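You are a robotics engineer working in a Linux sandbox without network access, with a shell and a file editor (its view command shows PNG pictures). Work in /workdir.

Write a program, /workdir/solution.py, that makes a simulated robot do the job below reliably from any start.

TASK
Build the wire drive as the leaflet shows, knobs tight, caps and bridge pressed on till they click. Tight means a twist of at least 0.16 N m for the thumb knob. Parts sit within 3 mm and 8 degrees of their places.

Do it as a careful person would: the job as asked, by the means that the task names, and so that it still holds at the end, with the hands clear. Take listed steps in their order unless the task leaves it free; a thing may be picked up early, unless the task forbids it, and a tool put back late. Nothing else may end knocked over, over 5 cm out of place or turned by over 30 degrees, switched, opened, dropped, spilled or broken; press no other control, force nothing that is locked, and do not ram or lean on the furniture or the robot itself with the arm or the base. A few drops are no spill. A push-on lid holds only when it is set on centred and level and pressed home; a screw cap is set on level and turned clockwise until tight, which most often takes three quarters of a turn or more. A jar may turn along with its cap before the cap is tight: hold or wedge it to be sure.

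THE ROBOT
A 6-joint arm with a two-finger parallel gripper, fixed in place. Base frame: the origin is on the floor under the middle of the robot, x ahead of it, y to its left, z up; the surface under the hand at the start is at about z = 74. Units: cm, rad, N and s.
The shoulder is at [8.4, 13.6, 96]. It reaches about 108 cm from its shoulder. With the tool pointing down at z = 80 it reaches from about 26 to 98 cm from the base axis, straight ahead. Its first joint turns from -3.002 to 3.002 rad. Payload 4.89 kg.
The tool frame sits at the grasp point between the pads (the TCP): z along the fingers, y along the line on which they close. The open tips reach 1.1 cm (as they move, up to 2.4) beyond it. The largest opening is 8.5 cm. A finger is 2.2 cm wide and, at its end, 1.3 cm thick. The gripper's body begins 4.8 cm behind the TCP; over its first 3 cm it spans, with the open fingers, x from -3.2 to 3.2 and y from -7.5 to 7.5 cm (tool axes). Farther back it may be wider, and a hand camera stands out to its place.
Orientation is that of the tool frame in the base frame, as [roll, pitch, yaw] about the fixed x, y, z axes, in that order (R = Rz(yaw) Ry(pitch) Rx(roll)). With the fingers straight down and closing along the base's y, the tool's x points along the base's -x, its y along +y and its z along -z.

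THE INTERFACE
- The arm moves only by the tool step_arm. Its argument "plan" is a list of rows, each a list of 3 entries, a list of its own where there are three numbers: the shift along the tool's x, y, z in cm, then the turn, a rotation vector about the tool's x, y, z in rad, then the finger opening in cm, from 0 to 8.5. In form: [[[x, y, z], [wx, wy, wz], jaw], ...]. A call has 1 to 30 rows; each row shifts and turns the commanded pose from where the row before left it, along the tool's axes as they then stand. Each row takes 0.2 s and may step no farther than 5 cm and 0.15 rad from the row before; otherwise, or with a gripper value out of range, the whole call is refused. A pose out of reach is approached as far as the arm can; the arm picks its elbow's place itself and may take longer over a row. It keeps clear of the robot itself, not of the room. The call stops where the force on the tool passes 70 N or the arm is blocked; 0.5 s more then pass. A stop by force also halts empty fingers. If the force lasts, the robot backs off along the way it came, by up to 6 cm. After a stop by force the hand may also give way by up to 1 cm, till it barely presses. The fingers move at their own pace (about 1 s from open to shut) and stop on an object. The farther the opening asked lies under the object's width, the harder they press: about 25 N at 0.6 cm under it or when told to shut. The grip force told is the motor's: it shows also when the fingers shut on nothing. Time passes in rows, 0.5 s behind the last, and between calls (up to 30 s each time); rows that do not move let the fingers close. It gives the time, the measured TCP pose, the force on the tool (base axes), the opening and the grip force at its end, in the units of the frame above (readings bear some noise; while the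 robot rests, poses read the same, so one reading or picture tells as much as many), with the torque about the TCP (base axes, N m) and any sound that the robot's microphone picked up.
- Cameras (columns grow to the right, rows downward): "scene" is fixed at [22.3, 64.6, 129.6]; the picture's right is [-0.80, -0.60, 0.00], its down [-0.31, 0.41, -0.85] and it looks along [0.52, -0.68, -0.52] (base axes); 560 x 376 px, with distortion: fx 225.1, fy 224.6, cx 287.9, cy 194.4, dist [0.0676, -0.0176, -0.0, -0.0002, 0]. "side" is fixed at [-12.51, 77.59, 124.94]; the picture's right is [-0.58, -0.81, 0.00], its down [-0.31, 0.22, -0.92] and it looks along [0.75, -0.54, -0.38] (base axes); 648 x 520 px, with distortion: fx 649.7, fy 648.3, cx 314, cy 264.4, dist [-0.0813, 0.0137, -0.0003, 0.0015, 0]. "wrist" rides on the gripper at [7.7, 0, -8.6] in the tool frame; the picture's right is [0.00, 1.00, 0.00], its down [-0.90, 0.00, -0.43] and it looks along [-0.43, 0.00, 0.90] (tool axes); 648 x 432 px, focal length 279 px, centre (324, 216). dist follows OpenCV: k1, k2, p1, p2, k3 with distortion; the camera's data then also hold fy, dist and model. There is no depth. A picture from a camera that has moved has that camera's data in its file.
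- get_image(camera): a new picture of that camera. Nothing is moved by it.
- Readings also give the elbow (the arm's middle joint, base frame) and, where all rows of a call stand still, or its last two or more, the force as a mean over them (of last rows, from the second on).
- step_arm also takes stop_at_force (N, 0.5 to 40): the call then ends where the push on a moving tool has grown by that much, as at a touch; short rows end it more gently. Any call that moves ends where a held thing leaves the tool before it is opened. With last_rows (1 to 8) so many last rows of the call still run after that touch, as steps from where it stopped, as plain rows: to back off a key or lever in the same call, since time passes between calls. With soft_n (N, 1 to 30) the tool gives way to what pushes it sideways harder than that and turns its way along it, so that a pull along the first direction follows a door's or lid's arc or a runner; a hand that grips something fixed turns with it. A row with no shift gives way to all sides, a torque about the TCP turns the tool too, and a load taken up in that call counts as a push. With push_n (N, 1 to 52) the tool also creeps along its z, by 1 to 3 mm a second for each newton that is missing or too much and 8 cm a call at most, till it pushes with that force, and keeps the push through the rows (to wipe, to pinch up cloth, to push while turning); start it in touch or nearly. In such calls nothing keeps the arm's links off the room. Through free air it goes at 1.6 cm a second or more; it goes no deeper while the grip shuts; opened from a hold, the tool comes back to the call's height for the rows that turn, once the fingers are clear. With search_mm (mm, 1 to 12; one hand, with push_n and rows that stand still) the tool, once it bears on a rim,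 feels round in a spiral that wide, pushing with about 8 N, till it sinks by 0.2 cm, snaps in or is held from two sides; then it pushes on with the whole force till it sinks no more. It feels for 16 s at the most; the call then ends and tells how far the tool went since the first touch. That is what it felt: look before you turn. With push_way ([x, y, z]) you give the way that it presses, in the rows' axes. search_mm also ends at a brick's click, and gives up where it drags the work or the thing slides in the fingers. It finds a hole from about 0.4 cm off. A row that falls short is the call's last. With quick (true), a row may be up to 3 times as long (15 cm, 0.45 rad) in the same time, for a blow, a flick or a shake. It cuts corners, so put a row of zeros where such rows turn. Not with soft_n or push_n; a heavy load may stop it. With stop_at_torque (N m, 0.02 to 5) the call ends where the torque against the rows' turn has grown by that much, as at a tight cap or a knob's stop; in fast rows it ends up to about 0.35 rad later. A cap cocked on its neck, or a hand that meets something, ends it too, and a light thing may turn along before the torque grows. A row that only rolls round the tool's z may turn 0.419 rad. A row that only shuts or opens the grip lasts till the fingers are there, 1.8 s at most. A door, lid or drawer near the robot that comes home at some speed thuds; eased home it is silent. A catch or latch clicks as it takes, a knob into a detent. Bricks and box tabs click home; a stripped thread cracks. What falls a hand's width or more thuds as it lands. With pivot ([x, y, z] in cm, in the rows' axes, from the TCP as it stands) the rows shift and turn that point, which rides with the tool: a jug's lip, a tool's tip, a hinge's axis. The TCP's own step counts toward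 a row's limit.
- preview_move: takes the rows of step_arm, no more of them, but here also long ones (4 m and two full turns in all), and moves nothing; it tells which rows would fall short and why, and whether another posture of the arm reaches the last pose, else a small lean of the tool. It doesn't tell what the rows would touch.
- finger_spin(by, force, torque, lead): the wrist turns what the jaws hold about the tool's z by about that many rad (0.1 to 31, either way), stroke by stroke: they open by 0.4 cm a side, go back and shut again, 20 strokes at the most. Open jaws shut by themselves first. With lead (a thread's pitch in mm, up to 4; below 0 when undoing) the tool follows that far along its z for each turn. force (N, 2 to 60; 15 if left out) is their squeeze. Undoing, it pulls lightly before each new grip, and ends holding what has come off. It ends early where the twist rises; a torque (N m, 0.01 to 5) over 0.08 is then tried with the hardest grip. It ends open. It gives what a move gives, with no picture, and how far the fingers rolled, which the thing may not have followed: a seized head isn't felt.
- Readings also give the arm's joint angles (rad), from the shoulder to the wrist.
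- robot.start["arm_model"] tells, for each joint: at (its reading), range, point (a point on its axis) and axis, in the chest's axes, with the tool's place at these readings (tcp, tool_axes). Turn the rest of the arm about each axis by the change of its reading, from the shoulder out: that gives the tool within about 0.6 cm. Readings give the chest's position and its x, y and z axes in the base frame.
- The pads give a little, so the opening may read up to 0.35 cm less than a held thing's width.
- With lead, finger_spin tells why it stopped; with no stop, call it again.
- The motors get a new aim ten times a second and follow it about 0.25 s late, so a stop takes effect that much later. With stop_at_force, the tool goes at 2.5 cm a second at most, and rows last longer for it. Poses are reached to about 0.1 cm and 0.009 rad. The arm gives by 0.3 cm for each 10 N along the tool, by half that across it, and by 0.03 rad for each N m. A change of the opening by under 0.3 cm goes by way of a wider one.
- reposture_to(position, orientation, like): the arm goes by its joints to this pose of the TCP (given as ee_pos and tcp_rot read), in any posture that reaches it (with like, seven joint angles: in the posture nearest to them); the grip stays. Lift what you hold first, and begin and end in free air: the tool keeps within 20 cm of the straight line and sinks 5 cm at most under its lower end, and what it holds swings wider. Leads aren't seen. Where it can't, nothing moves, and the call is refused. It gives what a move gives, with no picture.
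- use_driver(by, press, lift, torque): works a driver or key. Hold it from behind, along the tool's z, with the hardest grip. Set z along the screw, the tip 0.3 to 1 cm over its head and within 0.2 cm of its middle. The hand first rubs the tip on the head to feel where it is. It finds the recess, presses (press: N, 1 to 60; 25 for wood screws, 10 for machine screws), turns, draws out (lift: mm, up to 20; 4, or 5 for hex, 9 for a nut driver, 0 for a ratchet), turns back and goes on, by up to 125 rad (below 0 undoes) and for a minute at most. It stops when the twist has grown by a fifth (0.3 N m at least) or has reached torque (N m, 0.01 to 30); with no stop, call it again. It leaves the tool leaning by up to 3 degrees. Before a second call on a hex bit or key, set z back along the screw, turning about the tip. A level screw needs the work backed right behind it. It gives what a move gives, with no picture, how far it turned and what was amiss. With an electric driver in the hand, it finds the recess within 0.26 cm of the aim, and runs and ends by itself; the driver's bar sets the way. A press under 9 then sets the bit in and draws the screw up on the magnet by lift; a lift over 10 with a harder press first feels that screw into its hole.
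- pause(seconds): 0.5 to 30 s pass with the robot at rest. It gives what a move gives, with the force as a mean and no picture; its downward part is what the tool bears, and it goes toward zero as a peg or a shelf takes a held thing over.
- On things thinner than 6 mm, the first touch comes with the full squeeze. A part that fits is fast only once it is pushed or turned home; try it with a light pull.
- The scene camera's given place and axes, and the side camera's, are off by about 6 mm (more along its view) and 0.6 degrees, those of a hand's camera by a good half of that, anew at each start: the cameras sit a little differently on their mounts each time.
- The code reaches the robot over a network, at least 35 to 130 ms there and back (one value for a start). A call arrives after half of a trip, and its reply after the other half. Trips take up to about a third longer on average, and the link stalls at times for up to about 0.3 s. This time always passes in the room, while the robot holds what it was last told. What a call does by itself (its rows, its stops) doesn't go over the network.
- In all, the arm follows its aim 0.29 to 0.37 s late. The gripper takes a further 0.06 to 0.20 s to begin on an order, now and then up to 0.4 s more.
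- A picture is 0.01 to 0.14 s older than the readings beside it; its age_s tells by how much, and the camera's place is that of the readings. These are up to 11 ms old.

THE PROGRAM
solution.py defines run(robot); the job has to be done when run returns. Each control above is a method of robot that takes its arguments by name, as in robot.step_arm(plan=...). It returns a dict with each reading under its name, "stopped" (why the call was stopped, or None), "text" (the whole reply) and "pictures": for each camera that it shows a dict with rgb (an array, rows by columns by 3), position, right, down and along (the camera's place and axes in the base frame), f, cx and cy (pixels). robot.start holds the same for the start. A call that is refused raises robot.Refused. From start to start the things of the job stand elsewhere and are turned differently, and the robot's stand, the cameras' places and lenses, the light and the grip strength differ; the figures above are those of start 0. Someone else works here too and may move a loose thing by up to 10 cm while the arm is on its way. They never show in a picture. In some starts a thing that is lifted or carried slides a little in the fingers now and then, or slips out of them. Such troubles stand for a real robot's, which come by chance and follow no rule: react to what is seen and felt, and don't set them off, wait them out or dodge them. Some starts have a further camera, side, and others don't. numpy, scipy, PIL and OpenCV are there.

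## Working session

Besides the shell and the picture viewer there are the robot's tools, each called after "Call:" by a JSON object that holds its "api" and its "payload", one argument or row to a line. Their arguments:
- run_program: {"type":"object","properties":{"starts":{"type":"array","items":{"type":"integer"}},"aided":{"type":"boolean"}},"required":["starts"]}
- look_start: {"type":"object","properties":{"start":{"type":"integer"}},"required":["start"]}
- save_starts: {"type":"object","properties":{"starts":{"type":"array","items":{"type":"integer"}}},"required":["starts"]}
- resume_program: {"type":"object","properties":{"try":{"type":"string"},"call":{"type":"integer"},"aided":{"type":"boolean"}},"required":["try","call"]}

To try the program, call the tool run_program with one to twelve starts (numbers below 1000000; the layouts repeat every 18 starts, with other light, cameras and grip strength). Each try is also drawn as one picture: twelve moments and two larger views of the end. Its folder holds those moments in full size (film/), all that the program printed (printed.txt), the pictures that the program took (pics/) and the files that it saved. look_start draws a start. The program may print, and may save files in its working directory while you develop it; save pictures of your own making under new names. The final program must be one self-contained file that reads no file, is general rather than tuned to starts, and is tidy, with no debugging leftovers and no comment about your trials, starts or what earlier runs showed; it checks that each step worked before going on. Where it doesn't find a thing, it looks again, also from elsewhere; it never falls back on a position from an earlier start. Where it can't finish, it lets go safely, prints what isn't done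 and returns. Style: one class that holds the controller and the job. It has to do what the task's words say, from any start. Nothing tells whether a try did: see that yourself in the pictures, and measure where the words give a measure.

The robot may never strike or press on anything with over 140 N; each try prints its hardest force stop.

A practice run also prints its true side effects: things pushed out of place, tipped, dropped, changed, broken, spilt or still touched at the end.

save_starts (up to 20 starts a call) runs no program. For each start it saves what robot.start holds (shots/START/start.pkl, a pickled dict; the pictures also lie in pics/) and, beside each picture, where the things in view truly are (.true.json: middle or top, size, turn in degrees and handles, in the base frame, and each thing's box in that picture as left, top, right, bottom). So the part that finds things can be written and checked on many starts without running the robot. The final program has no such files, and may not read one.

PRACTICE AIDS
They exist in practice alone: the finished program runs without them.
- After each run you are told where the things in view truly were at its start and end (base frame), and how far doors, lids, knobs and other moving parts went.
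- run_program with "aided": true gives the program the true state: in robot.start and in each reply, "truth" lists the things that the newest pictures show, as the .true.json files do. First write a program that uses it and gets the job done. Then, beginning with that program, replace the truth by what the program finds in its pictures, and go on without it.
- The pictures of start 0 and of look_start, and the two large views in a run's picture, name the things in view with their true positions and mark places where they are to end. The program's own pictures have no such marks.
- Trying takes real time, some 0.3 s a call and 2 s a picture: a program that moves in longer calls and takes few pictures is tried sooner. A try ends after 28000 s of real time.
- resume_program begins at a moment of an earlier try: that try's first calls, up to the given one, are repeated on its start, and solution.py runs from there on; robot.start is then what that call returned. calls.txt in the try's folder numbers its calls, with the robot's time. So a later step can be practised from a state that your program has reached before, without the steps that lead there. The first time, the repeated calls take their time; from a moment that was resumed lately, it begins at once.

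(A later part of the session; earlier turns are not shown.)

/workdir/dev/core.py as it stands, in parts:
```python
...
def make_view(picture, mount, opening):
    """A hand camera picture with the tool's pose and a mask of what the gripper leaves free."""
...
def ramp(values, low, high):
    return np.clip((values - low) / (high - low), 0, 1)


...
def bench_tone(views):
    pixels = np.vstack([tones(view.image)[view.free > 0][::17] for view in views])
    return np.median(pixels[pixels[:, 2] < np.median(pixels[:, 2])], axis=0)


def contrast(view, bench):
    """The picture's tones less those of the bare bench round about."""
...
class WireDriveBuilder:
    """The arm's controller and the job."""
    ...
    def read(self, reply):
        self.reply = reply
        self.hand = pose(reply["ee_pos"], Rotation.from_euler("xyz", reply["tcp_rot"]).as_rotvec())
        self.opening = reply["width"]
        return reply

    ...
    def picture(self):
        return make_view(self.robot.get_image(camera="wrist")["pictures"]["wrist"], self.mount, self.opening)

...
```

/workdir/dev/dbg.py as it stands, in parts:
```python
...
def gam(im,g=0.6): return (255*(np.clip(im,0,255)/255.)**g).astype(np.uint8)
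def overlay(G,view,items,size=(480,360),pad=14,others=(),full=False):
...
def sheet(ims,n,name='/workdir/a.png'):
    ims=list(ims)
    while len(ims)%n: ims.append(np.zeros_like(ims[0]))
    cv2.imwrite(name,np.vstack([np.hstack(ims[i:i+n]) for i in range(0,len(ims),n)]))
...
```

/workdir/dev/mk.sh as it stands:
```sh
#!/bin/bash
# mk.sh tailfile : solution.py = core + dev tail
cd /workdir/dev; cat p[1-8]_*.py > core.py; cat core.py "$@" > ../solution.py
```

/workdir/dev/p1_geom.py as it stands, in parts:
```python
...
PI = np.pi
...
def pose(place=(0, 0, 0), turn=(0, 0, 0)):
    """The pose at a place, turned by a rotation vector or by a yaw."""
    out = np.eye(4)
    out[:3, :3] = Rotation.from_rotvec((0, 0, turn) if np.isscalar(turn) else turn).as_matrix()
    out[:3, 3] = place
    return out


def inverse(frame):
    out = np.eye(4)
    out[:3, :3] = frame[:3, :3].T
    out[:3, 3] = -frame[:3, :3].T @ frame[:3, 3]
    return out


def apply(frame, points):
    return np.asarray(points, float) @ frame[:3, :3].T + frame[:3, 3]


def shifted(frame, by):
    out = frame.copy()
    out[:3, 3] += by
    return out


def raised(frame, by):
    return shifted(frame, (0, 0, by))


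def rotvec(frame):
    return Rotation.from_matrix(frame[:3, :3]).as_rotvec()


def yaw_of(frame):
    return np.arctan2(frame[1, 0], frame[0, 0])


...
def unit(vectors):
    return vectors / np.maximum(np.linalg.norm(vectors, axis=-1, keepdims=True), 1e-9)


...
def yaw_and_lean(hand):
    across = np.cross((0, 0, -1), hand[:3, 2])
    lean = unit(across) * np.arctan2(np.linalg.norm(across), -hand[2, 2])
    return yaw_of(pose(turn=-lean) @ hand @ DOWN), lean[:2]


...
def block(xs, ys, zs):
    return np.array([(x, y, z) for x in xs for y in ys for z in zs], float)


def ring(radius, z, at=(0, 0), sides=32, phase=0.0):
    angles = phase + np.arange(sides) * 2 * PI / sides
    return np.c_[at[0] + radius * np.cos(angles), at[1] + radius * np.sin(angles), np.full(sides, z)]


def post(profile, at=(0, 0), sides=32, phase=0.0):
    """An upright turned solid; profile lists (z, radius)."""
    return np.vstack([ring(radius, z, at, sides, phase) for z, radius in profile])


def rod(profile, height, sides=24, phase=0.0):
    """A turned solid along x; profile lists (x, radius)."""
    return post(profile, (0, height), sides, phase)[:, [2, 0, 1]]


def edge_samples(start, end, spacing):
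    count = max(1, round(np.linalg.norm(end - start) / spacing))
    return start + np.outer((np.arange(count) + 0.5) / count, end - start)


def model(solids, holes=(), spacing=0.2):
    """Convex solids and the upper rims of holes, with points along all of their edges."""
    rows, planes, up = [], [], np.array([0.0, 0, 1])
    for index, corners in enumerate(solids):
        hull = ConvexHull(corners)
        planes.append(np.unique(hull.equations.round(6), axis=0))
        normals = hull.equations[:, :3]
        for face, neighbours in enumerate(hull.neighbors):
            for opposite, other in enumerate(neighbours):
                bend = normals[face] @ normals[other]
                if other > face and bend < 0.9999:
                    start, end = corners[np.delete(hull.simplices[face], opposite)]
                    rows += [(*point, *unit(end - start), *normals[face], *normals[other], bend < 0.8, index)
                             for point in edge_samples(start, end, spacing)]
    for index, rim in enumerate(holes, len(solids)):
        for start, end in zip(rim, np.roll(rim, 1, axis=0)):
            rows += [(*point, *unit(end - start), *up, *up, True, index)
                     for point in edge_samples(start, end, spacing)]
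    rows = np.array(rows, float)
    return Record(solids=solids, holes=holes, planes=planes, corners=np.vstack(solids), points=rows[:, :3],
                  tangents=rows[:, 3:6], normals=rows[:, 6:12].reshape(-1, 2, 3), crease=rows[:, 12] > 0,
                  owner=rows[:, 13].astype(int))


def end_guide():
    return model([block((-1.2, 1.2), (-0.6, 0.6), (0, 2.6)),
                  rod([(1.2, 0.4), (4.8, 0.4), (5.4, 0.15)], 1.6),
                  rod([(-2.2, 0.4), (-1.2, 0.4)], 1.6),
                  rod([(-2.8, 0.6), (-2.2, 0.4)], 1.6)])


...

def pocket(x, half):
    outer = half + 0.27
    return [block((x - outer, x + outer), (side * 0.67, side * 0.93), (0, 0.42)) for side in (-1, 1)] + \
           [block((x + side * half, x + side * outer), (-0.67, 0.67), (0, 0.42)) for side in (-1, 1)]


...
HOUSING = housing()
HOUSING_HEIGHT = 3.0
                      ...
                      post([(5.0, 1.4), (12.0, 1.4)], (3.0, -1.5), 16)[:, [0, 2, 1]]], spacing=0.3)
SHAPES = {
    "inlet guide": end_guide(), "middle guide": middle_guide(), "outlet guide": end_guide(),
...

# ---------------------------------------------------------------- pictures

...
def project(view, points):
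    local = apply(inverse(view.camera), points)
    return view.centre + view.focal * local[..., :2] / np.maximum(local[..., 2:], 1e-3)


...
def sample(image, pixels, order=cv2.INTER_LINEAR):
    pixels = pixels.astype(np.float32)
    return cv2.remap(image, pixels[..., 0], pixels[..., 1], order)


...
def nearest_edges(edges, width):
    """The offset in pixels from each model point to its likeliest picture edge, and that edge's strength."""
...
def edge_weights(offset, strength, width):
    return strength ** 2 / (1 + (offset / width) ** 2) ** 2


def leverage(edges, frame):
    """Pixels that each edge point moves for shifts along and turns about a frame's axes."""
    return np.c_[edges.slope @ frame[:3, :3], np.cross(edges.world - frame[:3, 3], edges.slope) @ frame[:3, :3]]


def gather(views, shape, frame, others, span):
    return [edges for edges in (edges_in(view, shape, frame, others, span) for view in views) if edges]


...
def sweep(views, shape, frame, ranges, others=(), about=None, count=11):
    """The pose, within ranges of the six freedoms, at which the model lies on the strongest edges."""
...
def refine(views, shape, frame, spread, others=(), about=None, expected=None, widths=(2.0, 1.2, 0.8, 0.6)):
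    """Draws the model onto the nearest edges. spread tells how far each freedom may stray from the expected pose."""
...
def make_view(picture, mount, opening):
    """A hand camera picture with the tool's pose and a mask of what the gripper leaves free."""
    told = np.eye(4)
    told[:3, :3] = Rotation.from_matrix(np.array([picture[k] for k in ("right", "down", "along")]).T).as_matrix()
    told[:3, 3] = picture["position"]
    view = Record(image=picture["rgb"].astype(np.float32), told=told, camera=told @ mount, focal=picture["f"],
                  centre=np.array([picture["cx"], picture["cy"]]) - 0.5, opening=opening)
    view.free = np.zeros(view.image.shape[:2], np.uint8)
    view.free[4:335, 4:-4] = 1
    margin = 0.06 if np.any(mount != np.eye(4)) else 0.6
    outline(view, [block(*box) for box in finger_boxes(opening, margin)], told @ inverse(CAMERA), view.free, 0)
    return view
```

View /workdir/runs/008_start18/film.png

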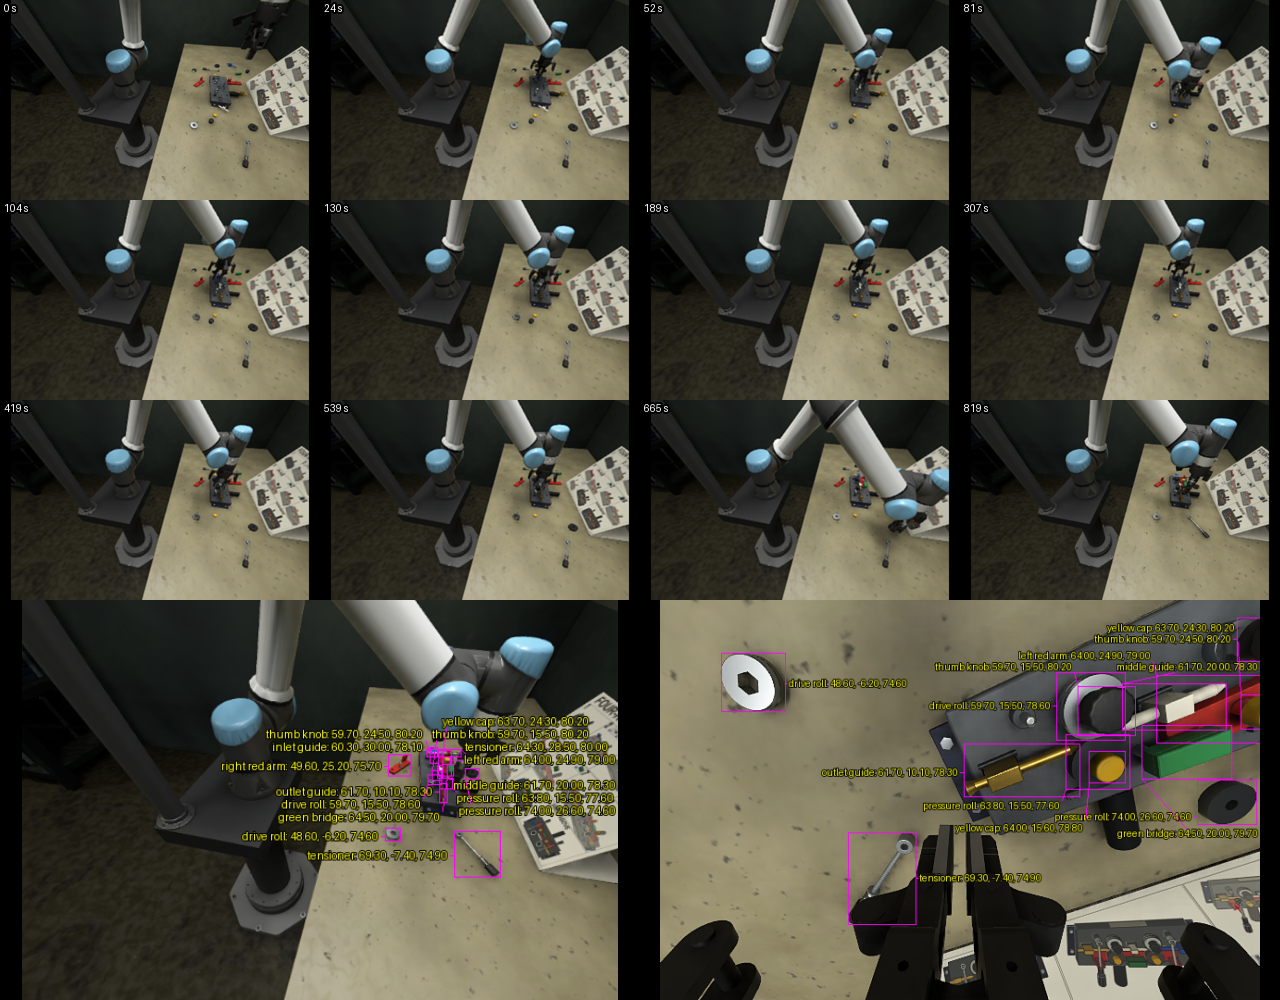

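```bash
cd /workdir; grep -A7 -e '^3 drive' -e '^8 right' -e '^6 thumb' -e '^13 yel' runs/008_start18/log.txt | grep -e lift\  -e servo -e down -e '^[0-9]' | cut -c1-400; head -27 runs/008_start18/log.txt | grep -e end -e lower -e push -e hover| cut -c1-150; grep -n -i -e slip -e left\ the -e heard runs/008_start18/log.txt | cut -c1-60; tail -3 runs/008_start18/calls.txt; ls runs/008_start18/
```

```text
3 drive roll
   servo 3 [ 0.02  0.03 -0.06]
   down t 96.3 [ 47.51 -12.13  76.47] F [-0.6, -0.2, -0.4] T [0.01, -0.01, 0.03] w 5.33 g 0.0  []
   lift t 99.3 [ 47.49 -11.79  87.66] F [-0.3, -0.1, -0.3] T [0.0, 0.0, 0.0] w 2.93 g 0.2  []
6 thumb knob
   servo 3 [ 0.04 -0.01  0.02]
   down t 354.9 [85.17 47.3  77.28] F [-0.2, 1.3, 0.0] T [-0.04, -0.01, -0.01] w 3.84 g 0.1  []
   lift t 357.5 [84.93 47.28 83.1 ] F [-0.3, 0.8, 0.1] T [0.02, -0.01, -0.03] w 2.49 g 22.6  ['out of reach, approached as far as the arm can: row 2 (row 2: joint 3 at its end (1 is at the shoulder); short by 1.2 cm and 0.0 rad)']
8 right red arm
   servo 3 [-0.03 -0.    0.01]
   down t 598.9 [49.21 24.73 77.71] F [-0.5, 0.6, 0.2] T [-0.02, -0.01, 0.0] w 2.28 g 0.0  []
   lift t 602.4 [49.19 24.64 87.5 ] F [0.7, -0.1, -0.4] T [0.0, -0.01, -0.02] w 0.01 g 20.3 stopped in row 4: the held thing left the tool; the commanded pose is now t []
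13 yellow cap
   servo 3 [0.02 0.03 0.13]
   down t 747.1 [60.64 37.61 76.92] F [1.2, 8.6, 11.2] T [-0.56, -0.07, 0.11] w 3.09 g 0.1  []
   lift t 750.3 [60.75 37.29 87.03] F [0.6, -0.8, -0.4] T [-0.04, -0.01, 0.01] w 1.86 g 23.1  []
   hover t 22.0 [ 0.1  -0.08  0.73] F [0.2, -0.3, 0.1] T [-0.02, 0.0, -0.01] w 1.2 g 20.8  []
   lower t 23.7 [-0.   -0.05 -0.02] F [-0.1, -1.0, 0.9] T [-0.04, 0.0, 0.03] w 1.2 g 20.8 stopped in row 6: the force on the tool changed by as much a
   push 6 t 25.5 [-0.01 -0.04 -0.03] F [-1.0, -0.6, 4.8] T [0.03, 0.05, 0.02] w 1.2 g 20.2  ['mean force: [-1.0, -0.71, 5.1]']
   end [-9.9  -0.08  1.34] -90.0 0 [0.04 2.64]
   hover t 50.6 [0.07 0.07 0.69] F [0.3, -0.5, -0.7] T [0.02, -0.01, 0.01] w 1.2 g 21.8  []
   lower t 52.4 [-0.01 -0.05 -0.03] F [0.4, 1.0, 1.3] T [0.02, -0.02, -0.01] w 1.2 g 21.9 stopped in row 5: the force on the tool changed by as much a
   push 6 t 54.1 [-0.03 -0.04 -0.04] F [-0.4, -0.1, 5.2] T [0.01, 0.04, 0.03] w 1.2 g 21.2  ['mean force: [-0.88, -0.24, 4.99]']
146:   lift t 602.4 [49.19 24.64 87.5 ] F [0.7, -0.1, -0.4] 
166:   push 15 t 649.4 [ 0.01 -0.07  0.82] F [-9.2, -0.8, 3.
206:   lower t 726.5 [ 0.16 -0.15  0.46] F [-0.6, -3.1, 1.6]
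380 816.0 s get_image
381 819.1 s step_arm
382 819.2 s get_image
calls.txt
film
film.png
log.txt
pics
printed.txt
solution.py
```

```bash
cd /workdir; grep -A3 finger_spin runs/008_start18/calls.txt | tail -8; cd dev; cat > tail_x2.py <<'EOF'

np.set_printoptions(suppress=True, linewidth=200, precision=3)
def run(robot):
    b=WireDriveBuilder(robot); b.jaw=3.6
    def raw(shift,turn=(0,0,0),n=1,**k):
        return b.read(robot.step_arm(plan=[[list(shift),list(turn),b.jaw]]*n,**k))
    raw((0,0,0.6)); b.jaw=0; raw((0,0,0),n=2)
    y0=yaw_and_lean(b.hand)[0]
    for i in range(22):
        r=raw((0,0,0),(0,0,0.04)); print('tw',round(yaw_and_lean(b.hand)[0]-y0,3),r['wrist_torque'][2],r['width'],r.get('heard',''),r['stopped'] or '')
    b.jaw=3.6; raw((0,0,0),n=2); raw((0,0,-2),n=4)
    for ax in range(3):
        p0=b.hand.copy(); out=[]
        for s in [1]*6+[-1]*8+[1]*4:
            d=np.zeros(3); d[ax]=0.05*s; raw(d); out.append((inverse(p0)@b.hand)[:3,3])
        print('axis',ax); print(np.array(out).T.round(2))
    p0=b.hand.copy(); out=[]
    for s in [1]*8+[-1]*8:
        raw((0,0,0.3*s)); out.append((inverse(p0)@b.hand)[:3,3])
    print(np.array(out).T.round(2))
    p0=b.hand.copy(); out=[]
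    for s in range(6):
        raw((0,0,0)); out.append((inverse(p0)@b.hand)[:3,3])
    print(np.array(out).T.round(2)); print(b.hand)
EOF
./mk.sh tail_x2.py
```

```text
176 510.2 s finger_spin
177 510.3 s get_image
178 539.0 s finger_spin
179 539.0 s get_image
180 551.6 s finger_spin
181 551.6 s get_image
182 552.8 s step_arm
183 554.1 s step_arm
```

Call:
{"api": "resume_program", "payload": {
  "try": "008_start18",
  "call": 180
}}

```text
start 18: the program ran to its end; ended at 437 s after 102 calls; force stops 1, the hardest at 76 N; side effects: none; picture: runs/009_start18/film.png
truly, at the start (base frame, cm): inlet guide middle [74.4, 53.7, 75.3], turned -41.0 degrees; middle guide middle [63.3, 2.7, 75.3], turned -35.0 degrees; outlet guide middle [74.5, 19.0, 75.3], turned 164.0 degrees; drive roll middle [44.7, 41.6, 74.6], turned -28.0 degrees; left red arm middle [73.4, 30.6, 75.7], turned 8.0 degrees; pressure roll middle [63.2, 52.4, 74.6], turned -133.0 degrees; tensioner middle [58.0, 45.1, 74.9], turned 90.0 degrees; drive roll middle [47.5, -12.1, 74.6], turned 169.0 degrees; right red arm middle [49.1, 25.4, 75.7], turned 57.0 degrees; pressure roll middle [76.8, -6.3, 74.6], turned 83.0 degrees; tensioner middle [70.7, -20.9, 74.9], turned 161.0 degrees; thumb knob middle [85.1, 47.3, 75.0], turned -97.0 degrees; yellow cap middle [60.6, 37.6, 74.6], turned -60.0 degrees; thumb knob middle [56.3, -7.5, 75.0], turned 23.0 degrees; yellow cap middle [58.6, -2.8, 74.6], turned -95.0 degrees; green bridge middle [78.2, 43.1, 74.8], turned -159.0 degrees
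truly, at the end (base frame, cm): inlet guide middle [61.7, 29.9, 78.3], turned -90.0 degrees; middle guide middle [61.7, 20.0, 78.3], turned 90.0 degrees; outlet guide middle [61.7, 10.1, 78.3], turned 90.0 degrees; drive roll middle [59.7, 15.5, 78.6], turned 30.0 degrees; left red arm middle [73.4, 30.6, 75.7], turned 8.0 degrees; pressure roll middle [63.2, 52.4, 74.6], turned -133.0 degrees; tensioner middle [58.0, 45.1, 74.9], turned 90.0 degrees; drive roll middle [46.3, -17.0, 74.6], turned 167.0 degrees; right red arm middle [49.1, 25.4, 75.7], turned 57.0 degrees; pressure roll middle [76.8, -6.3, 74.6], turned 83.0 degrees; tensioner middle [70.7, -20.9, 74.9], turned 161.0 degrees; thumb knob middle [85.1, 47.3, 75.0], turned -97.0 degrees; yellow cap middle [60.6, 37.6, 74.6], turned -60.0 degrees; thumb knob middle [59.6, 24.5, 80.4], turned 137.0 degrees; yellow cap middle [58.6, -2.8, 74.6], turned -95.0 degrees; green bridge middle [78.2, 43.1, 74.8], turned -159.0 degrees
tw -0.045 0.0 0.02  
tw -0.08 0.0 0.02  
tw -0.118 -0.01 0.02  
tw -0.163 -0.02 0.02  
tw -0.2 0.02 0.02  
tw -0.24 -0.02 0.02  
tw -0.279 -0.02 0.02  
tw -0.324 0.0 0.02  
tw -0.359 -0.01 0.02  
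tw -0.398 -0.03 0.02  
tw -0.444 -0.02 0.02  
tw -0.48 0.02 0.02  
tw -0.52 -0.03 0.02  
tw -0.559 -0.01 0.02  
tw -0.604 0.03 0.02  
tw -0.641 0.0 0.02  
tw -0.679 -0.01 0.02  
tw -0.721 0.02 0.02  
tw -0.761 -0.01 0.02  
tw -0.801 -0.04 0.02  
tw -0.84 0.02 0.02  
tw -0.88 0.0 0.02  
axis 0
[[ 0.02  0.1   0.26  0.26  0.35  0.39  0.33  0.33  0.33  0.29  0.16  0.05 -0.01 -0.06  0.01  0.08  0.09  0.16]
 [-0.01 -0.07 -0.    0.   -0.04  0.02 -0.06 -0.06 -0.06 -0.14 -0.15 -0.14 -0.09 -0.02 -0.1  -0.01 -0.01 -0.08]
 [-0.02 -0.02 -0.01 -0.01 -0.    0.09  0.08  0.08  0.08  0.07  0.06  0.06  0.14  0.14  0.15  0.15  0.15  0.15]]
axis 1
[[ 0.06 -0.03  0.05 -0.03 -0.03 -0.03  0.05  0.13  0.05  0.05  0.05 -0.02 -0.02 -0.02 -0.02  0.04  0.06  0.05]
 [ 0.06  0.15  0.22  0.29  0.28  0.28  0.21  0.15  0.12  0.11  0.11  0.03 -0.11 -0.1  -0.1   0.08  0.08  0.09]
 [ 0.   -0.12 -0.1   0.    0.    0.   -0.1  -0.04 -0.04 -0.04 -0.04 -0.05 -0.06  0.06  0.06 -0.03 -0.01 -0.01]]
axis 2
[[-0.11 -0.11 -0.09 -0.09 -0.09 -0.09 -0.04 -0.1  -0.09 -0.09 -0.09 -0.09 -0.07 -0.07 -0.07 -0.01 -0.03 -0.1 ]
 [ 0.07  0.07  0.05  0.05  0.05  0.05 -0.02  0.05  0.05  0.05  0.04  0.04  0.07  0.06 -0.08 -0.05 -0.06  0.04]
 [-0.    0.01  0.09  0.19  0.18  0.18  0.19  0.17  0.07  0.07 -0.01  0.01 -0.1  -0.1  -0.1  -0.01 -0.03  0.08]]
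[[-0.01 -0.03  0.03  0.14  0.12  0.18  0.18  0.05  0.05  0.08  0.08  0.09  0.01  0.02  0.    0.03]
 [-0.03 -0.04 -0.13 -0.04 -0.04  0.02  0.01 -0.05 -0.06 -0.01 -0.03  0.01 -0.01 -0.    0.03  0.04]
 [ 0.32  0.6   0.94  1.18  1.48  1.69  2.02  2.38  2.04  1.74  1.42  1.12  0.88  0.65  0.27  0.05]]
[[-0.   -0.   -0.   -0.   -0.    0.  ]
 [-0.   -0.   -0.   -0.   -0.    0.  ]
 [ 0.01  0.01  0.01  0.01  0.01  0.  ]]
[[-0.878  0.478 -0.01  51.33 ]
 [ 0.477  0.877  0.051 21.06 ]
 [ 0.033  0.04  -0.999 85.4  ]
 [ 0.     0.     0.     1.   ]]
```

```bash
cd /workdir/dev; cat >> p2_find.py <<'EOF'


def colours(view, bench):
    """For each colour of part, how surely each pixel shows it."""
    light, redness, blueness = contrast(view, bench).transpose(2, 0, 1)
    red = ramp(redness, 0.22, 0.45)
    blue = ramp(blueness, 0.3, 0.5) * ramp(-redness, 0.1, 0.2)
    green = ramp(-redness, 0.16, 0.32) * ramp(-blueness, -0.2, 0)
    yellow = ramp(-blueness, 0.12, 0.26) * (1 - red) * (1 - green)
    grey = np.maximum(ramp(blueness, 0.04, 0.12), ramp(np.abs(light + 0.2), 0.55, 0.95))
    grey *= 1 - np.max([red, blue, green, yellow], axis=0)
    return {"red": red, "blue": blue, "green": green, "yellow": yellow, "grey": grey,
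            "paper": grey * ramp(light, -0.5, -0.1)}
EOF
cat p[1-8]_*.py > core.py; cat >> dbg.py <<'EOF'
import json,glob
def loadpic(f):
    j=json.load(open(f[:-4]+'.json')); j['rgb']=cv2.imread(f)[:,:,::-1].copy(); return j
def paint(c):
    return (255*np.clip(c['red'][...,None]*[0,0,1]+c['blue'][...,None]*[1,.3,0]+c['green'][...,None]*[0,1,0]+c['yellow'][...,None]*[0,1,1]+c['grey'][...,None]*[.6,.6,.6]+c['paper'][...,None]*[.4,.4,.4],0,1)).astype(np.uint8)
EOF
cat ../runs/008_start18/pics/002_wrist.json; cat > t6.py <<'EOF'
from dbg import *
import core as G
S=[G.make_view(p,np.eye(4),o) for p,o in pickle.load(open('/workdir/runs/006_start12/survey.pkl','rb'))]
b=G.bench_tone(S); ims=[]
for v in (S[1],S[2],S[5]): ims+=[gam(v.image)[:290,:,::-1],paint(G.colours(v,b))[:290]]
fs=sorted(glob.glob('/workdir/runs/008_start18/pics/*_wrist.png'))
V=[G.make_view(loadpic(f),np.eye(4),4) for f in fs]
b=G.bench_tone(V[:20])
for v in (V[13],V[-3]): ims+=[gam(v.image)[:290,:,::-1],paint(G.colours(v,b))[:290]]
sheet(ims,2)
EOF
python3 t6.py
```

```text
{"position": [67.57, 59.62, 90.81], "right": [0.6559, 0.7548, -0.0016], "down": [0.6829, -0.5926, 0.4272], "along": [0.3214, -0.2813, -0.9041], "f": 278.7, "cx": 324.0, "cy": 216.0, "age_s": 0.044}
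```

View /workdir/a.png

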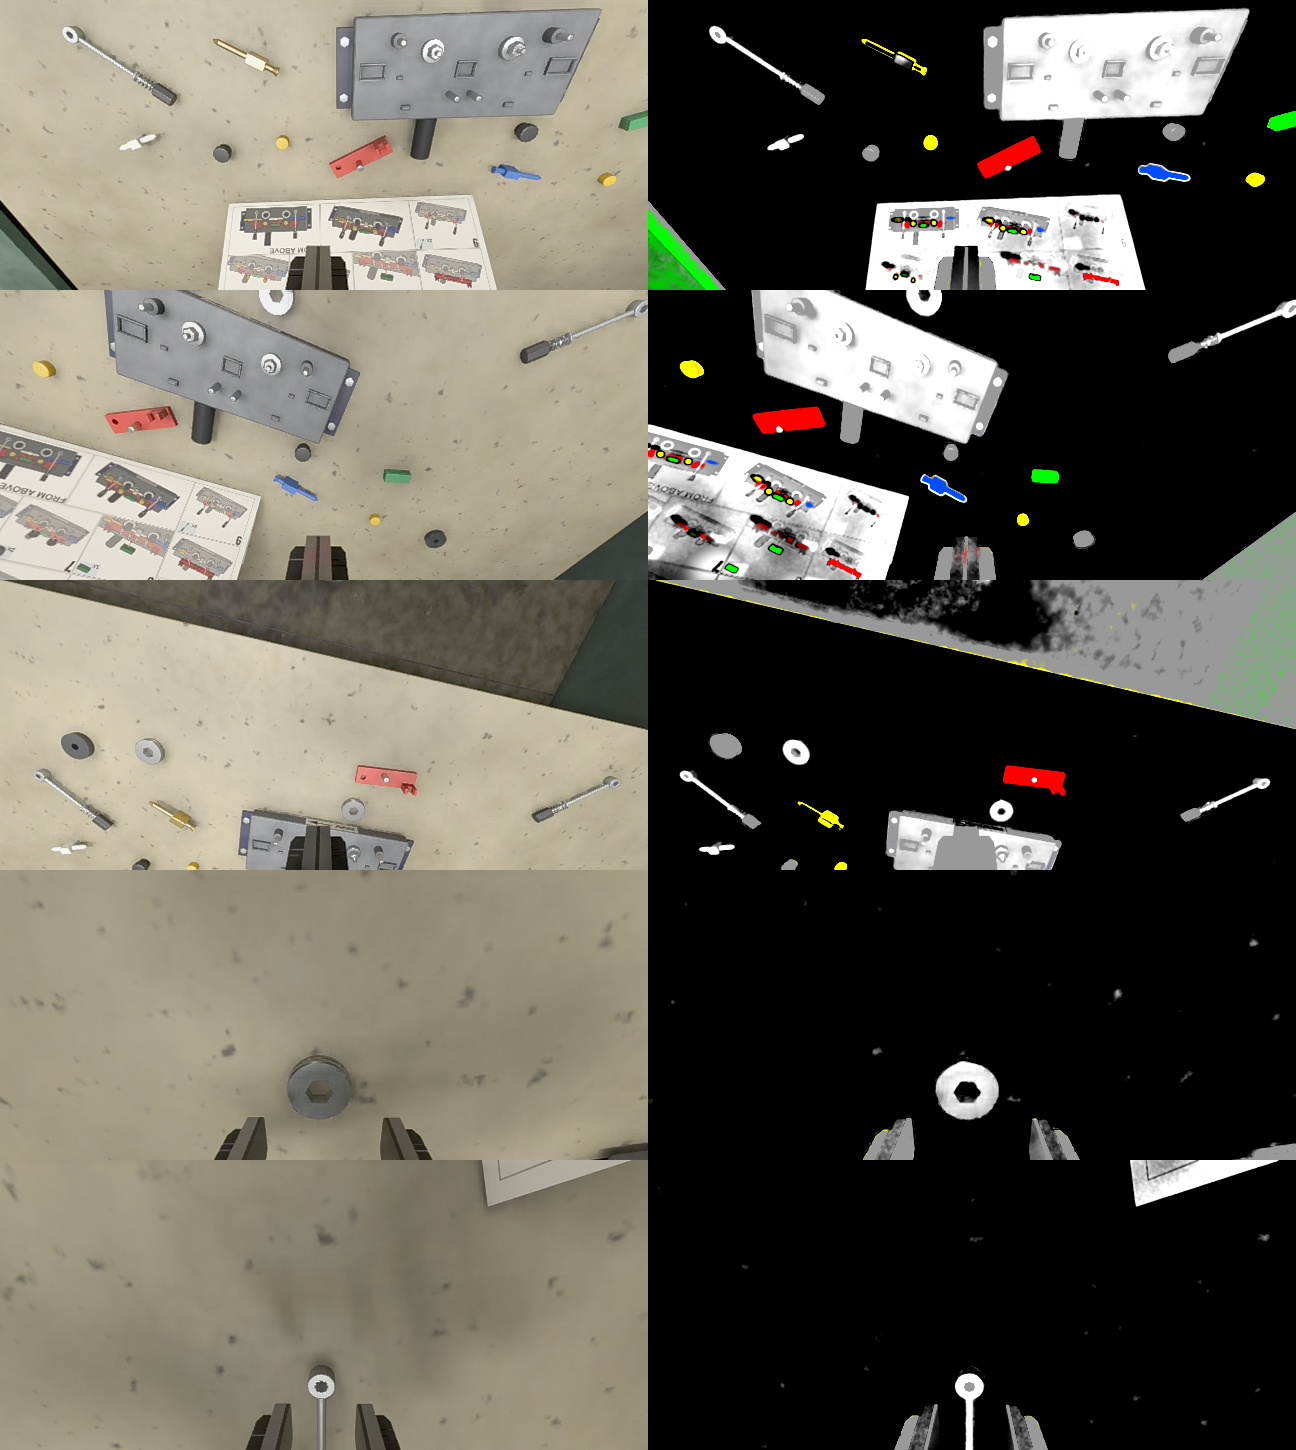

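```bash
cd /workdir/dev; python3 - <<'EOF'
s=open('p1_geom.py').read()
# undersides of holes
s=s.replace('''    """Convex solids and the upper rims of holes, with points along all of their edges."""
    rows, planes, up = [], [], np.array([0.0, 0, 1])
''','''    """Convex solids and the rims of holes in their tops and bottoms, with points along all of their edges."""
    rows, planes = [], []
''')
s=s.replace('''    for index, rim in enumerate(holes, len(solids)):
        for start, end in zip(rim, np.roll(rim, 1, axis=0)):
            rows += [(*point, *unit(end - start), *up, *up, True, index)
''','''    for index, rim in enumerate(holes, len(solids)):
        out = (0, 0, 1 if rim[0, 2] > 0.1 else -1)
        for start, end in zip(rim, np.roll(rim, 1, axis=0)):
            rows += [(*point, *unit(end - start), *out, *out, True, index)
''')
a=s.index('def end_guide():'); b=s.index('def pocket(')
s=s[:a]+'''def resting_poses(corners, middle, turned):
    """The poses in which a part can lie on a level bench with its middle over the origin, upright first."""
    faces = ConvexHull(corners).equations
    heights = -(faces[:, :3] @ middle + faces[:, 3])
    feet = middle + heights[:, None] * faces[:, :3]
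    stable = ((feet @ faces[:, :3].T + faces[:, 3]).max(1) < 1e-6) & (heights < 2.3)
    downs, poses = [np.array([0.0, 0, -1])], []
    for down in faces[stable][np.argsort(heights[stable]), :3]:
        down = np.array([np.hypot(*down[:2]), 0, down[2]]) if turned else down
        if all(down @ other < 0.9 for other in downs):
            downs.append(down)
    for down in downs:
        turn = pose(turn=Rotation.align_vectors([(0, 0, -1)], [down])[0].as_rotvec())
        poses.append(shifted(turn, (*-apply(turn, middle)[:2], -apply(turn, corners)[:, 2].min())))
    return poses


def kind_of_part(name, colour, symmetry, solids, holes=()):
    """A part's model. symmetry tells in how many equal steps it may be turned about its z."""
    kind = model(solids, holes)
    kind.name, kind.colour, kind.symmetry = name, colour, symmetry
    kind.middle = np.average([corners.mean(0) for corners in solids], 0,
                             [ConvexHull(corners).volume for corners in solids])
    kind.radius = np.linalg.norm(kind.corners - kind.middle, axis=1).max()
    kind.rests = resting_poses(kind.corners, kind.middle, symmetry > 2)
    return kind


def bore(radius, heights, at=(0, 0), sides=20, phase=0.0):
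    return [ring(radius, z, at, sides, phase) for z in heights]


def end_guide(name, colour):
    return kind_of_part(name, colour, 1, [
        block((-1.2, 1.2), (-0.6, 0.6), (0, 2.6)), rod([(1.2, 0.4), (4.8, 0.4), (5.4, 0.15)], 1.6),
        rod([(-2.2, 0.4), (-1.2, 0.4)], 1.6), rod([(-2.8, 0.6), (-2.2, 0.4)], 1.6)])


def red_arm(name, side):
    def prong(inner, outer):
        return np.vstack([block((inner, outer), (0.05, 1.03), (2.23, 3.0)),
                          block((outer, (inner + outer) / 2), (0.05, 1.03), (3.38,))])

    solids = [block((-1.09, 8.49), (-1.69, 1.09), (0, 0.96)),
              post([(0.96, 0.47), (3.03, 0.47), (3.18, 0.32)], (3.2, -0.72), 20),
              block((6.36, 8.24), (0.05, 1.03), (0.96, 2.23)), prong(6.93, 6.36), prong(7.67, 8.24)]
    return kind_of_part(name, "red", 1, [corners * (side, 1, 1) for corners in solids], bore(0.44, (0.96, 0)))


ROUND = 36
INLET = end_guide("inlet guide", "blue")
OUTLET = end_guide("outlet guide", "yellow")
MIDDLE = kind_of_part("middle guide", "grey", 2, [block((-0.8, 0.8), (-0.6, 0.6), (0, 2.6))] + [
    rod([(side * 0.8, 0.4), (side * 2.6, 0.4), (side * 3.2, 0.15)], 1.6) for side in (-1, 1)])
DRIVE_ROLL = kind_of_part("drive roll", "grey", 6, [post([(0, 1.95), (1.2, 1.95)], sides=48)],
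                          bore(0.83, (1.2, 0), sides=6, phase=PI / 6))
KNOB = kind_of_part("thumb knob", "grey", ROUND, [post([(0, 1.05), (1.0, 1.05)]), post([(1.0, 1.23), (2.04, 1.23)])],
                    bore(0.4, (0,)))
LEFT_ARM = red_arm("left red arm", -1)
RIGHT_ARM = red_arm("right red arm", 1)
BRIDGE = kind_of_part("green bridge", "green", 2, [block((-2.09, 2.09), (-0.79, 0.79), (0, 1.66))],
                      bore(0.44, (0,), (-1.3, 0)) + bore(0.44, (0,), (1.3, 0)))
PRESSURE_ROLL = kind_of_part("pressure roll", "grey", ROUND, [post([(0, 2.0), (1.2, 2.0)], sides=48)],
                             bore(0.52, (1.2, 0)))
CAP = kind_of_part("yellow cap", "yellow", ROUND, [post([(0, 0.94), (1.15, 0.94), (1.29, 0.8)])], bore(0.52, (0,)))
TENSIONER = kind_of_part("tensioner", "grey", 1, [
    post([(0, 0.8), (1.6, 0.8)]), rod([(0.75, 0.28), (7.35, 0.28)], 0.85), rod([(7.35, 0.7), (7.5, 0.7)], 0.85),
    rod([(7.5, 0.28), (9.8, 0.28)], 0.85), rod([(9.8, 0.96), (12.35, 0.96)], 0.85, 8, PI / 8)], bore(0.4, (1.6, 0)))
KINDS = [INLET, MIDDLE, OUTLET, DRIVE_ROLL, KNOB, LEFT_ARM, RIGHT_ARM, BRIDGE, PRESSURE_ROLL, CAP, TENSIONER]


'''+s[b:]
a=s.index('SHAPES = {'); b=s.index('# ---------------------------------------------------------------- pictures')
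s=s[:a]+'''LEAFLET_SLOPE = pose(turn=(PI / 3, 0, 0))
LEAFLET = model([apply(LEAFLET_SLOPE, block((-21, 21), (0, 30), (-0.1, 0)))], spacing=0.8)


'''+s[b:]
s=s.replace('''    view = Record(image=picture["rgb"].astype(np.float32), told=told, camera=told @ mount, focal=picture["f"],
                  centre=np.array([picture["cx"], picture["cy"]]) - 0.5, opening=opening)''','''    view = Record(picture=picture, image=picture["rgb"].astype(np.float32), told=told, camera=told @ mount,
                  focal=picture["f"], centre=np.array([picture["cx"], picture["cy"]]) - 0.5, opening=opening)''')
open('p1_geom.py','w').write(s)
s=open('p2_find.py').read()
s=s.replace('''"grey": grey,
            "paper": grey * ramp(light, -0.5, -0.1)}''','''"grey": grey,
            "any": np.minimum(1, red + blue + green + yellow + grey), "pale": grey * ramp(light, -0.7, -0.3)}''')
s+='''

def frame_points(width, ys):
    """Points round a rectangle."""
    corners = np.array([(-width, ys[0], 0), (width, ys[0], 0), (width, ys[1], 0), (-width, ys[1], 0)], float)
    return np.vstack([edge_samples(a, b, 4) for a, b in zip(corners, np.roll(corners, -1, axis=0))])


def scan(views, colour, inner, outer, xs, ys, z, yaws):
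    """The pose of a grid that puts the inner points on a colour and the outer points off it, and how well."""
    places = np.stack(np.meshgrid(xs, ys, [z]), -1).reshape(-1, 1, 3)
    points = np.vstack([inner, outer])
    best = (-1.0, None)
    for yaw in yaws:
        world = places + apply(pose(turn=float(yaw)), points)
        total, count = 0, 0.2
        for view in views:
            pixels = project(view, world)
            seen = sample(view.free, pixels, cv2.INTER_NEAREST)
            total, count = total + seen * (2 * sample(view.colours[colour], pixels) - 1), count + seen
        votes = total / count
        merit = (votes[:, :len(inner)].mean(1) - votes[:, len(inner):].mean(1)) / 2
        if merit.max() > best[0]:
            best = (merit.max(), pose(places[merit.argmax(), 0], float(yaw)))
    return best


def find_housing(views, bench):
    """The housing's pose to within about half a centimetre, or None."""
    inner, outer = frame_points(12.2, (-4.2, 4.6)), frame_points(17.5, (-8.5, 8.5))
    merit, frame = scan(views, "grey", inner, outer, np.arange(40, 96, 1.5), np.arange(-36, 64, 1.5),
                        bench + HOUSING_HEIGHT - 1, np.arange(-PI, 0, 0.1))
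    if merit < 0.5:
        return None
    fits = []
    for turn in (0.0, PI):
        fit = sweep(views, HOUSING, raised(frame, 1) @ pose(turn=turn), (1.8, 1.8, 0, 0, 0, 0.12), count=15)
        fits.append(sweep(views, HOUSING, fit, (0.5, 0.5, 0, 0, 0, 0.03)))

    def motor(fit):
        pixels = [project(view, apply(fit, [(3, y, -1) for y in range(7, 12)]))[None] for view in views]
        return sum((sample(view.colours["grey"] * view.free, at)).sum() for view, at in zip(views, pixels))

    return max(fits, key=motor)


def find_leaflet(views, bench):
    """The pose of the middle of the leaflet's lower edge, with y pointing away from the reader, or None."""
    inner, outer = frame_points(19.5, (1.2, 14)), frame_points(23, (-2, 40))
    inner, outer = apply(LEAFLET_SLOPE, inner), apply(LEAFLET_SLOPE, outer[outer[:, 1] < 20])
    merit, frame = scan(views, "pale", inner, outer, np.arange(56, 122, 1.5), np.arange(-45, 75, 1.5), bench,
                        np.arange(-PI / 2 - 0.6, -PI / 2 + 0.61, 0.08))
    if merit < 0.35:
        return None
    frame = sweep(views, LEAFLET, frame, (2, 2, 0, 0, 0, 0.08), count=15)
    return refine(views, LEAFLET, frame, (1, 1, 0, 0, 0, 0.1))


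def calibrate(views, housing, mount):
    """Fits the housing's pose and the camera's place on its mount to pictures from many sides."""
    stiffness = np.diag(1 / np.array([1, 1, 1, 0.1] + [0.4] * 3 + [0.01] * 3) ** 2)
    for width in (5, 4, 3, 2, 1.5, 1, 0.8, 0.6, 0.6):
        normal, pull = stiffness.copy(), -stiffness @ np.r_[np.zeros(4), mount[:3, 3], rotvec(mount)]
        for edges in gather(views, HOUSING, housing, (), 14):
            offset, strength = nearest_edges(edges, 1.5 * width)
            lever = np.c_[leverage(edges, housing)[:, (0, 1, 2, 5)], -leverage(edges, edges.view.camera)]
            weighted = lever.T * edge_weights(offset, strength, width)
            normal += weighted @ lever
            pull += weighted @ offset
        step = np.linalg.solve(normal, pull)
        housing, mount = housing @ pose(step[:3], step[3]), mount @ pose(step[4:7], step[7:])
        for view in views:
            view.camera = view.told @ mount
    return housing, mount
'''
open('p2_find.py','w').write(s)
s=open('dbg.py').read().replace("c['paper']","c['pale']"); open('dbg.py','w').write(s)
EOF
cat p[1-8]_*.py > core.py; cat > t7.py <<'EOF'
from dbg import *
import core as G,time
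for k in G.KINDS: print(k.name,k.middle.round(2),[G.inverse(r)[:3,2].round(2).tolist() for r in k.rests])
S=[G.make_view(p,np.eye(4),o) for p,o in pickle.load(open('/workdir/runs/006_start12/survey.pkl','rb'))]
b=G.bench_tone(S)
for v in S: v.colours=G.colours(v,b)
t=time.time();H=G.find_housing(S,74);print(time.time()-t,H[:3,3],G.yaw_of(H))
t=time.time();Lf=G.find_leaflet(S,74);print(time.time()-t,Lf[:3,3],G.yaw_of(Lf))
sheet([overlay(G,v,[(G.HOUSING,H),(G.LEAFLET,Lf),(G.HOUSING_FOOT,H)],(648,432),full=True) for v in S[:4]],2)
EOF
python3 t7.py
```

```text
inlet guide [ 0.51 -0.    1.38] [[0.0, 0.0, 1.0], [-0.0, -1.0, 0.0], [0.0, 1.0, 0.0], [-0.0, 0.0, -1.0]]
middle guide [ 0.   -0.    1.39] [[0.0, 0.0, 1.0], [-0.0, -1.0, 0.0], [0.0, 1.0, 0.0], [-0.0, 0.0, -1.0], [0.52, 0.0, 0.86], [-0.52, 0.0, 0.86]]
outlet guide [ 0.51 -0.    1.38] [[0.0, 0.0, 1.0], [-0.0, -1.0, 0.0], [0.0, 1.0, 0.0], [-0.0, 0.0, -1.0]]
drive roll [-0.   0.   0.6] [[0.0, 0.0, 1.0], [-0.0, 0.0, -1.0], [-1.0, 0.0, 0.0]]
thumb knob [-0.  -0.   1.1] [[0.0, 0.0, 1.0], [-0.0, 0.0, -1.0], [-0.98, 0.0, 0.18]]
left red arm [-4.09 -0.22  0.75] [[0.0, 0.0, 1.0], [-0.0, -1.0, 0.0], [0.0, 1.0, 0.0], [-0.27, -0.49, -0.83]]
right red arm [ 4.09 -0.22  0.75] [[0.0, 0.0, 1.0], [-0.0, -1.0, 0.0], [0.0, 1.0, 0.0], [0.27, -0.49, -0.83]]
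green bridge [0.   0.   0.83] [[0.0, 0.0, 1.0], [0.0, 1.0, 0.0], [-0.0, -1.0, 0.0], [-0.0, 0.0, -1.0], [1.0, 0.0, 0.0], [-1.0, 0.0, 0.0]]
pressure roll [-0.  -0.   0.6] [[0.0, 0.0, 1.0], [-0.0, 0.0, -1.0], [-1.0, 0.0, 0.0]]
yellow cap [-0.   -0.    0.81] [[0.0, 0.0, 1.0], [-0.0, 0.0, -1.0], [-1.0, 0.0, 0.0]]
tensioner [ 7.08 -0.    0.84] [[0.0, 0.0, 1.0], [0.01, 1.0, -0.0], [0.01, -1.0, 0.0], [0.01, 0.0, -1.0], [-0.02, 0.71, -0.71], [-0.02, -0.71, -0.71], [-0.02, -0.71, 0.71], [-0.02, 0.71, 0.71]]
5.312525272369385 [76.928 14.535 77.   ] -1.5758783678755057
2.723630905151367 [97.217  1.331 74.   ] -1.5544782557413956
```

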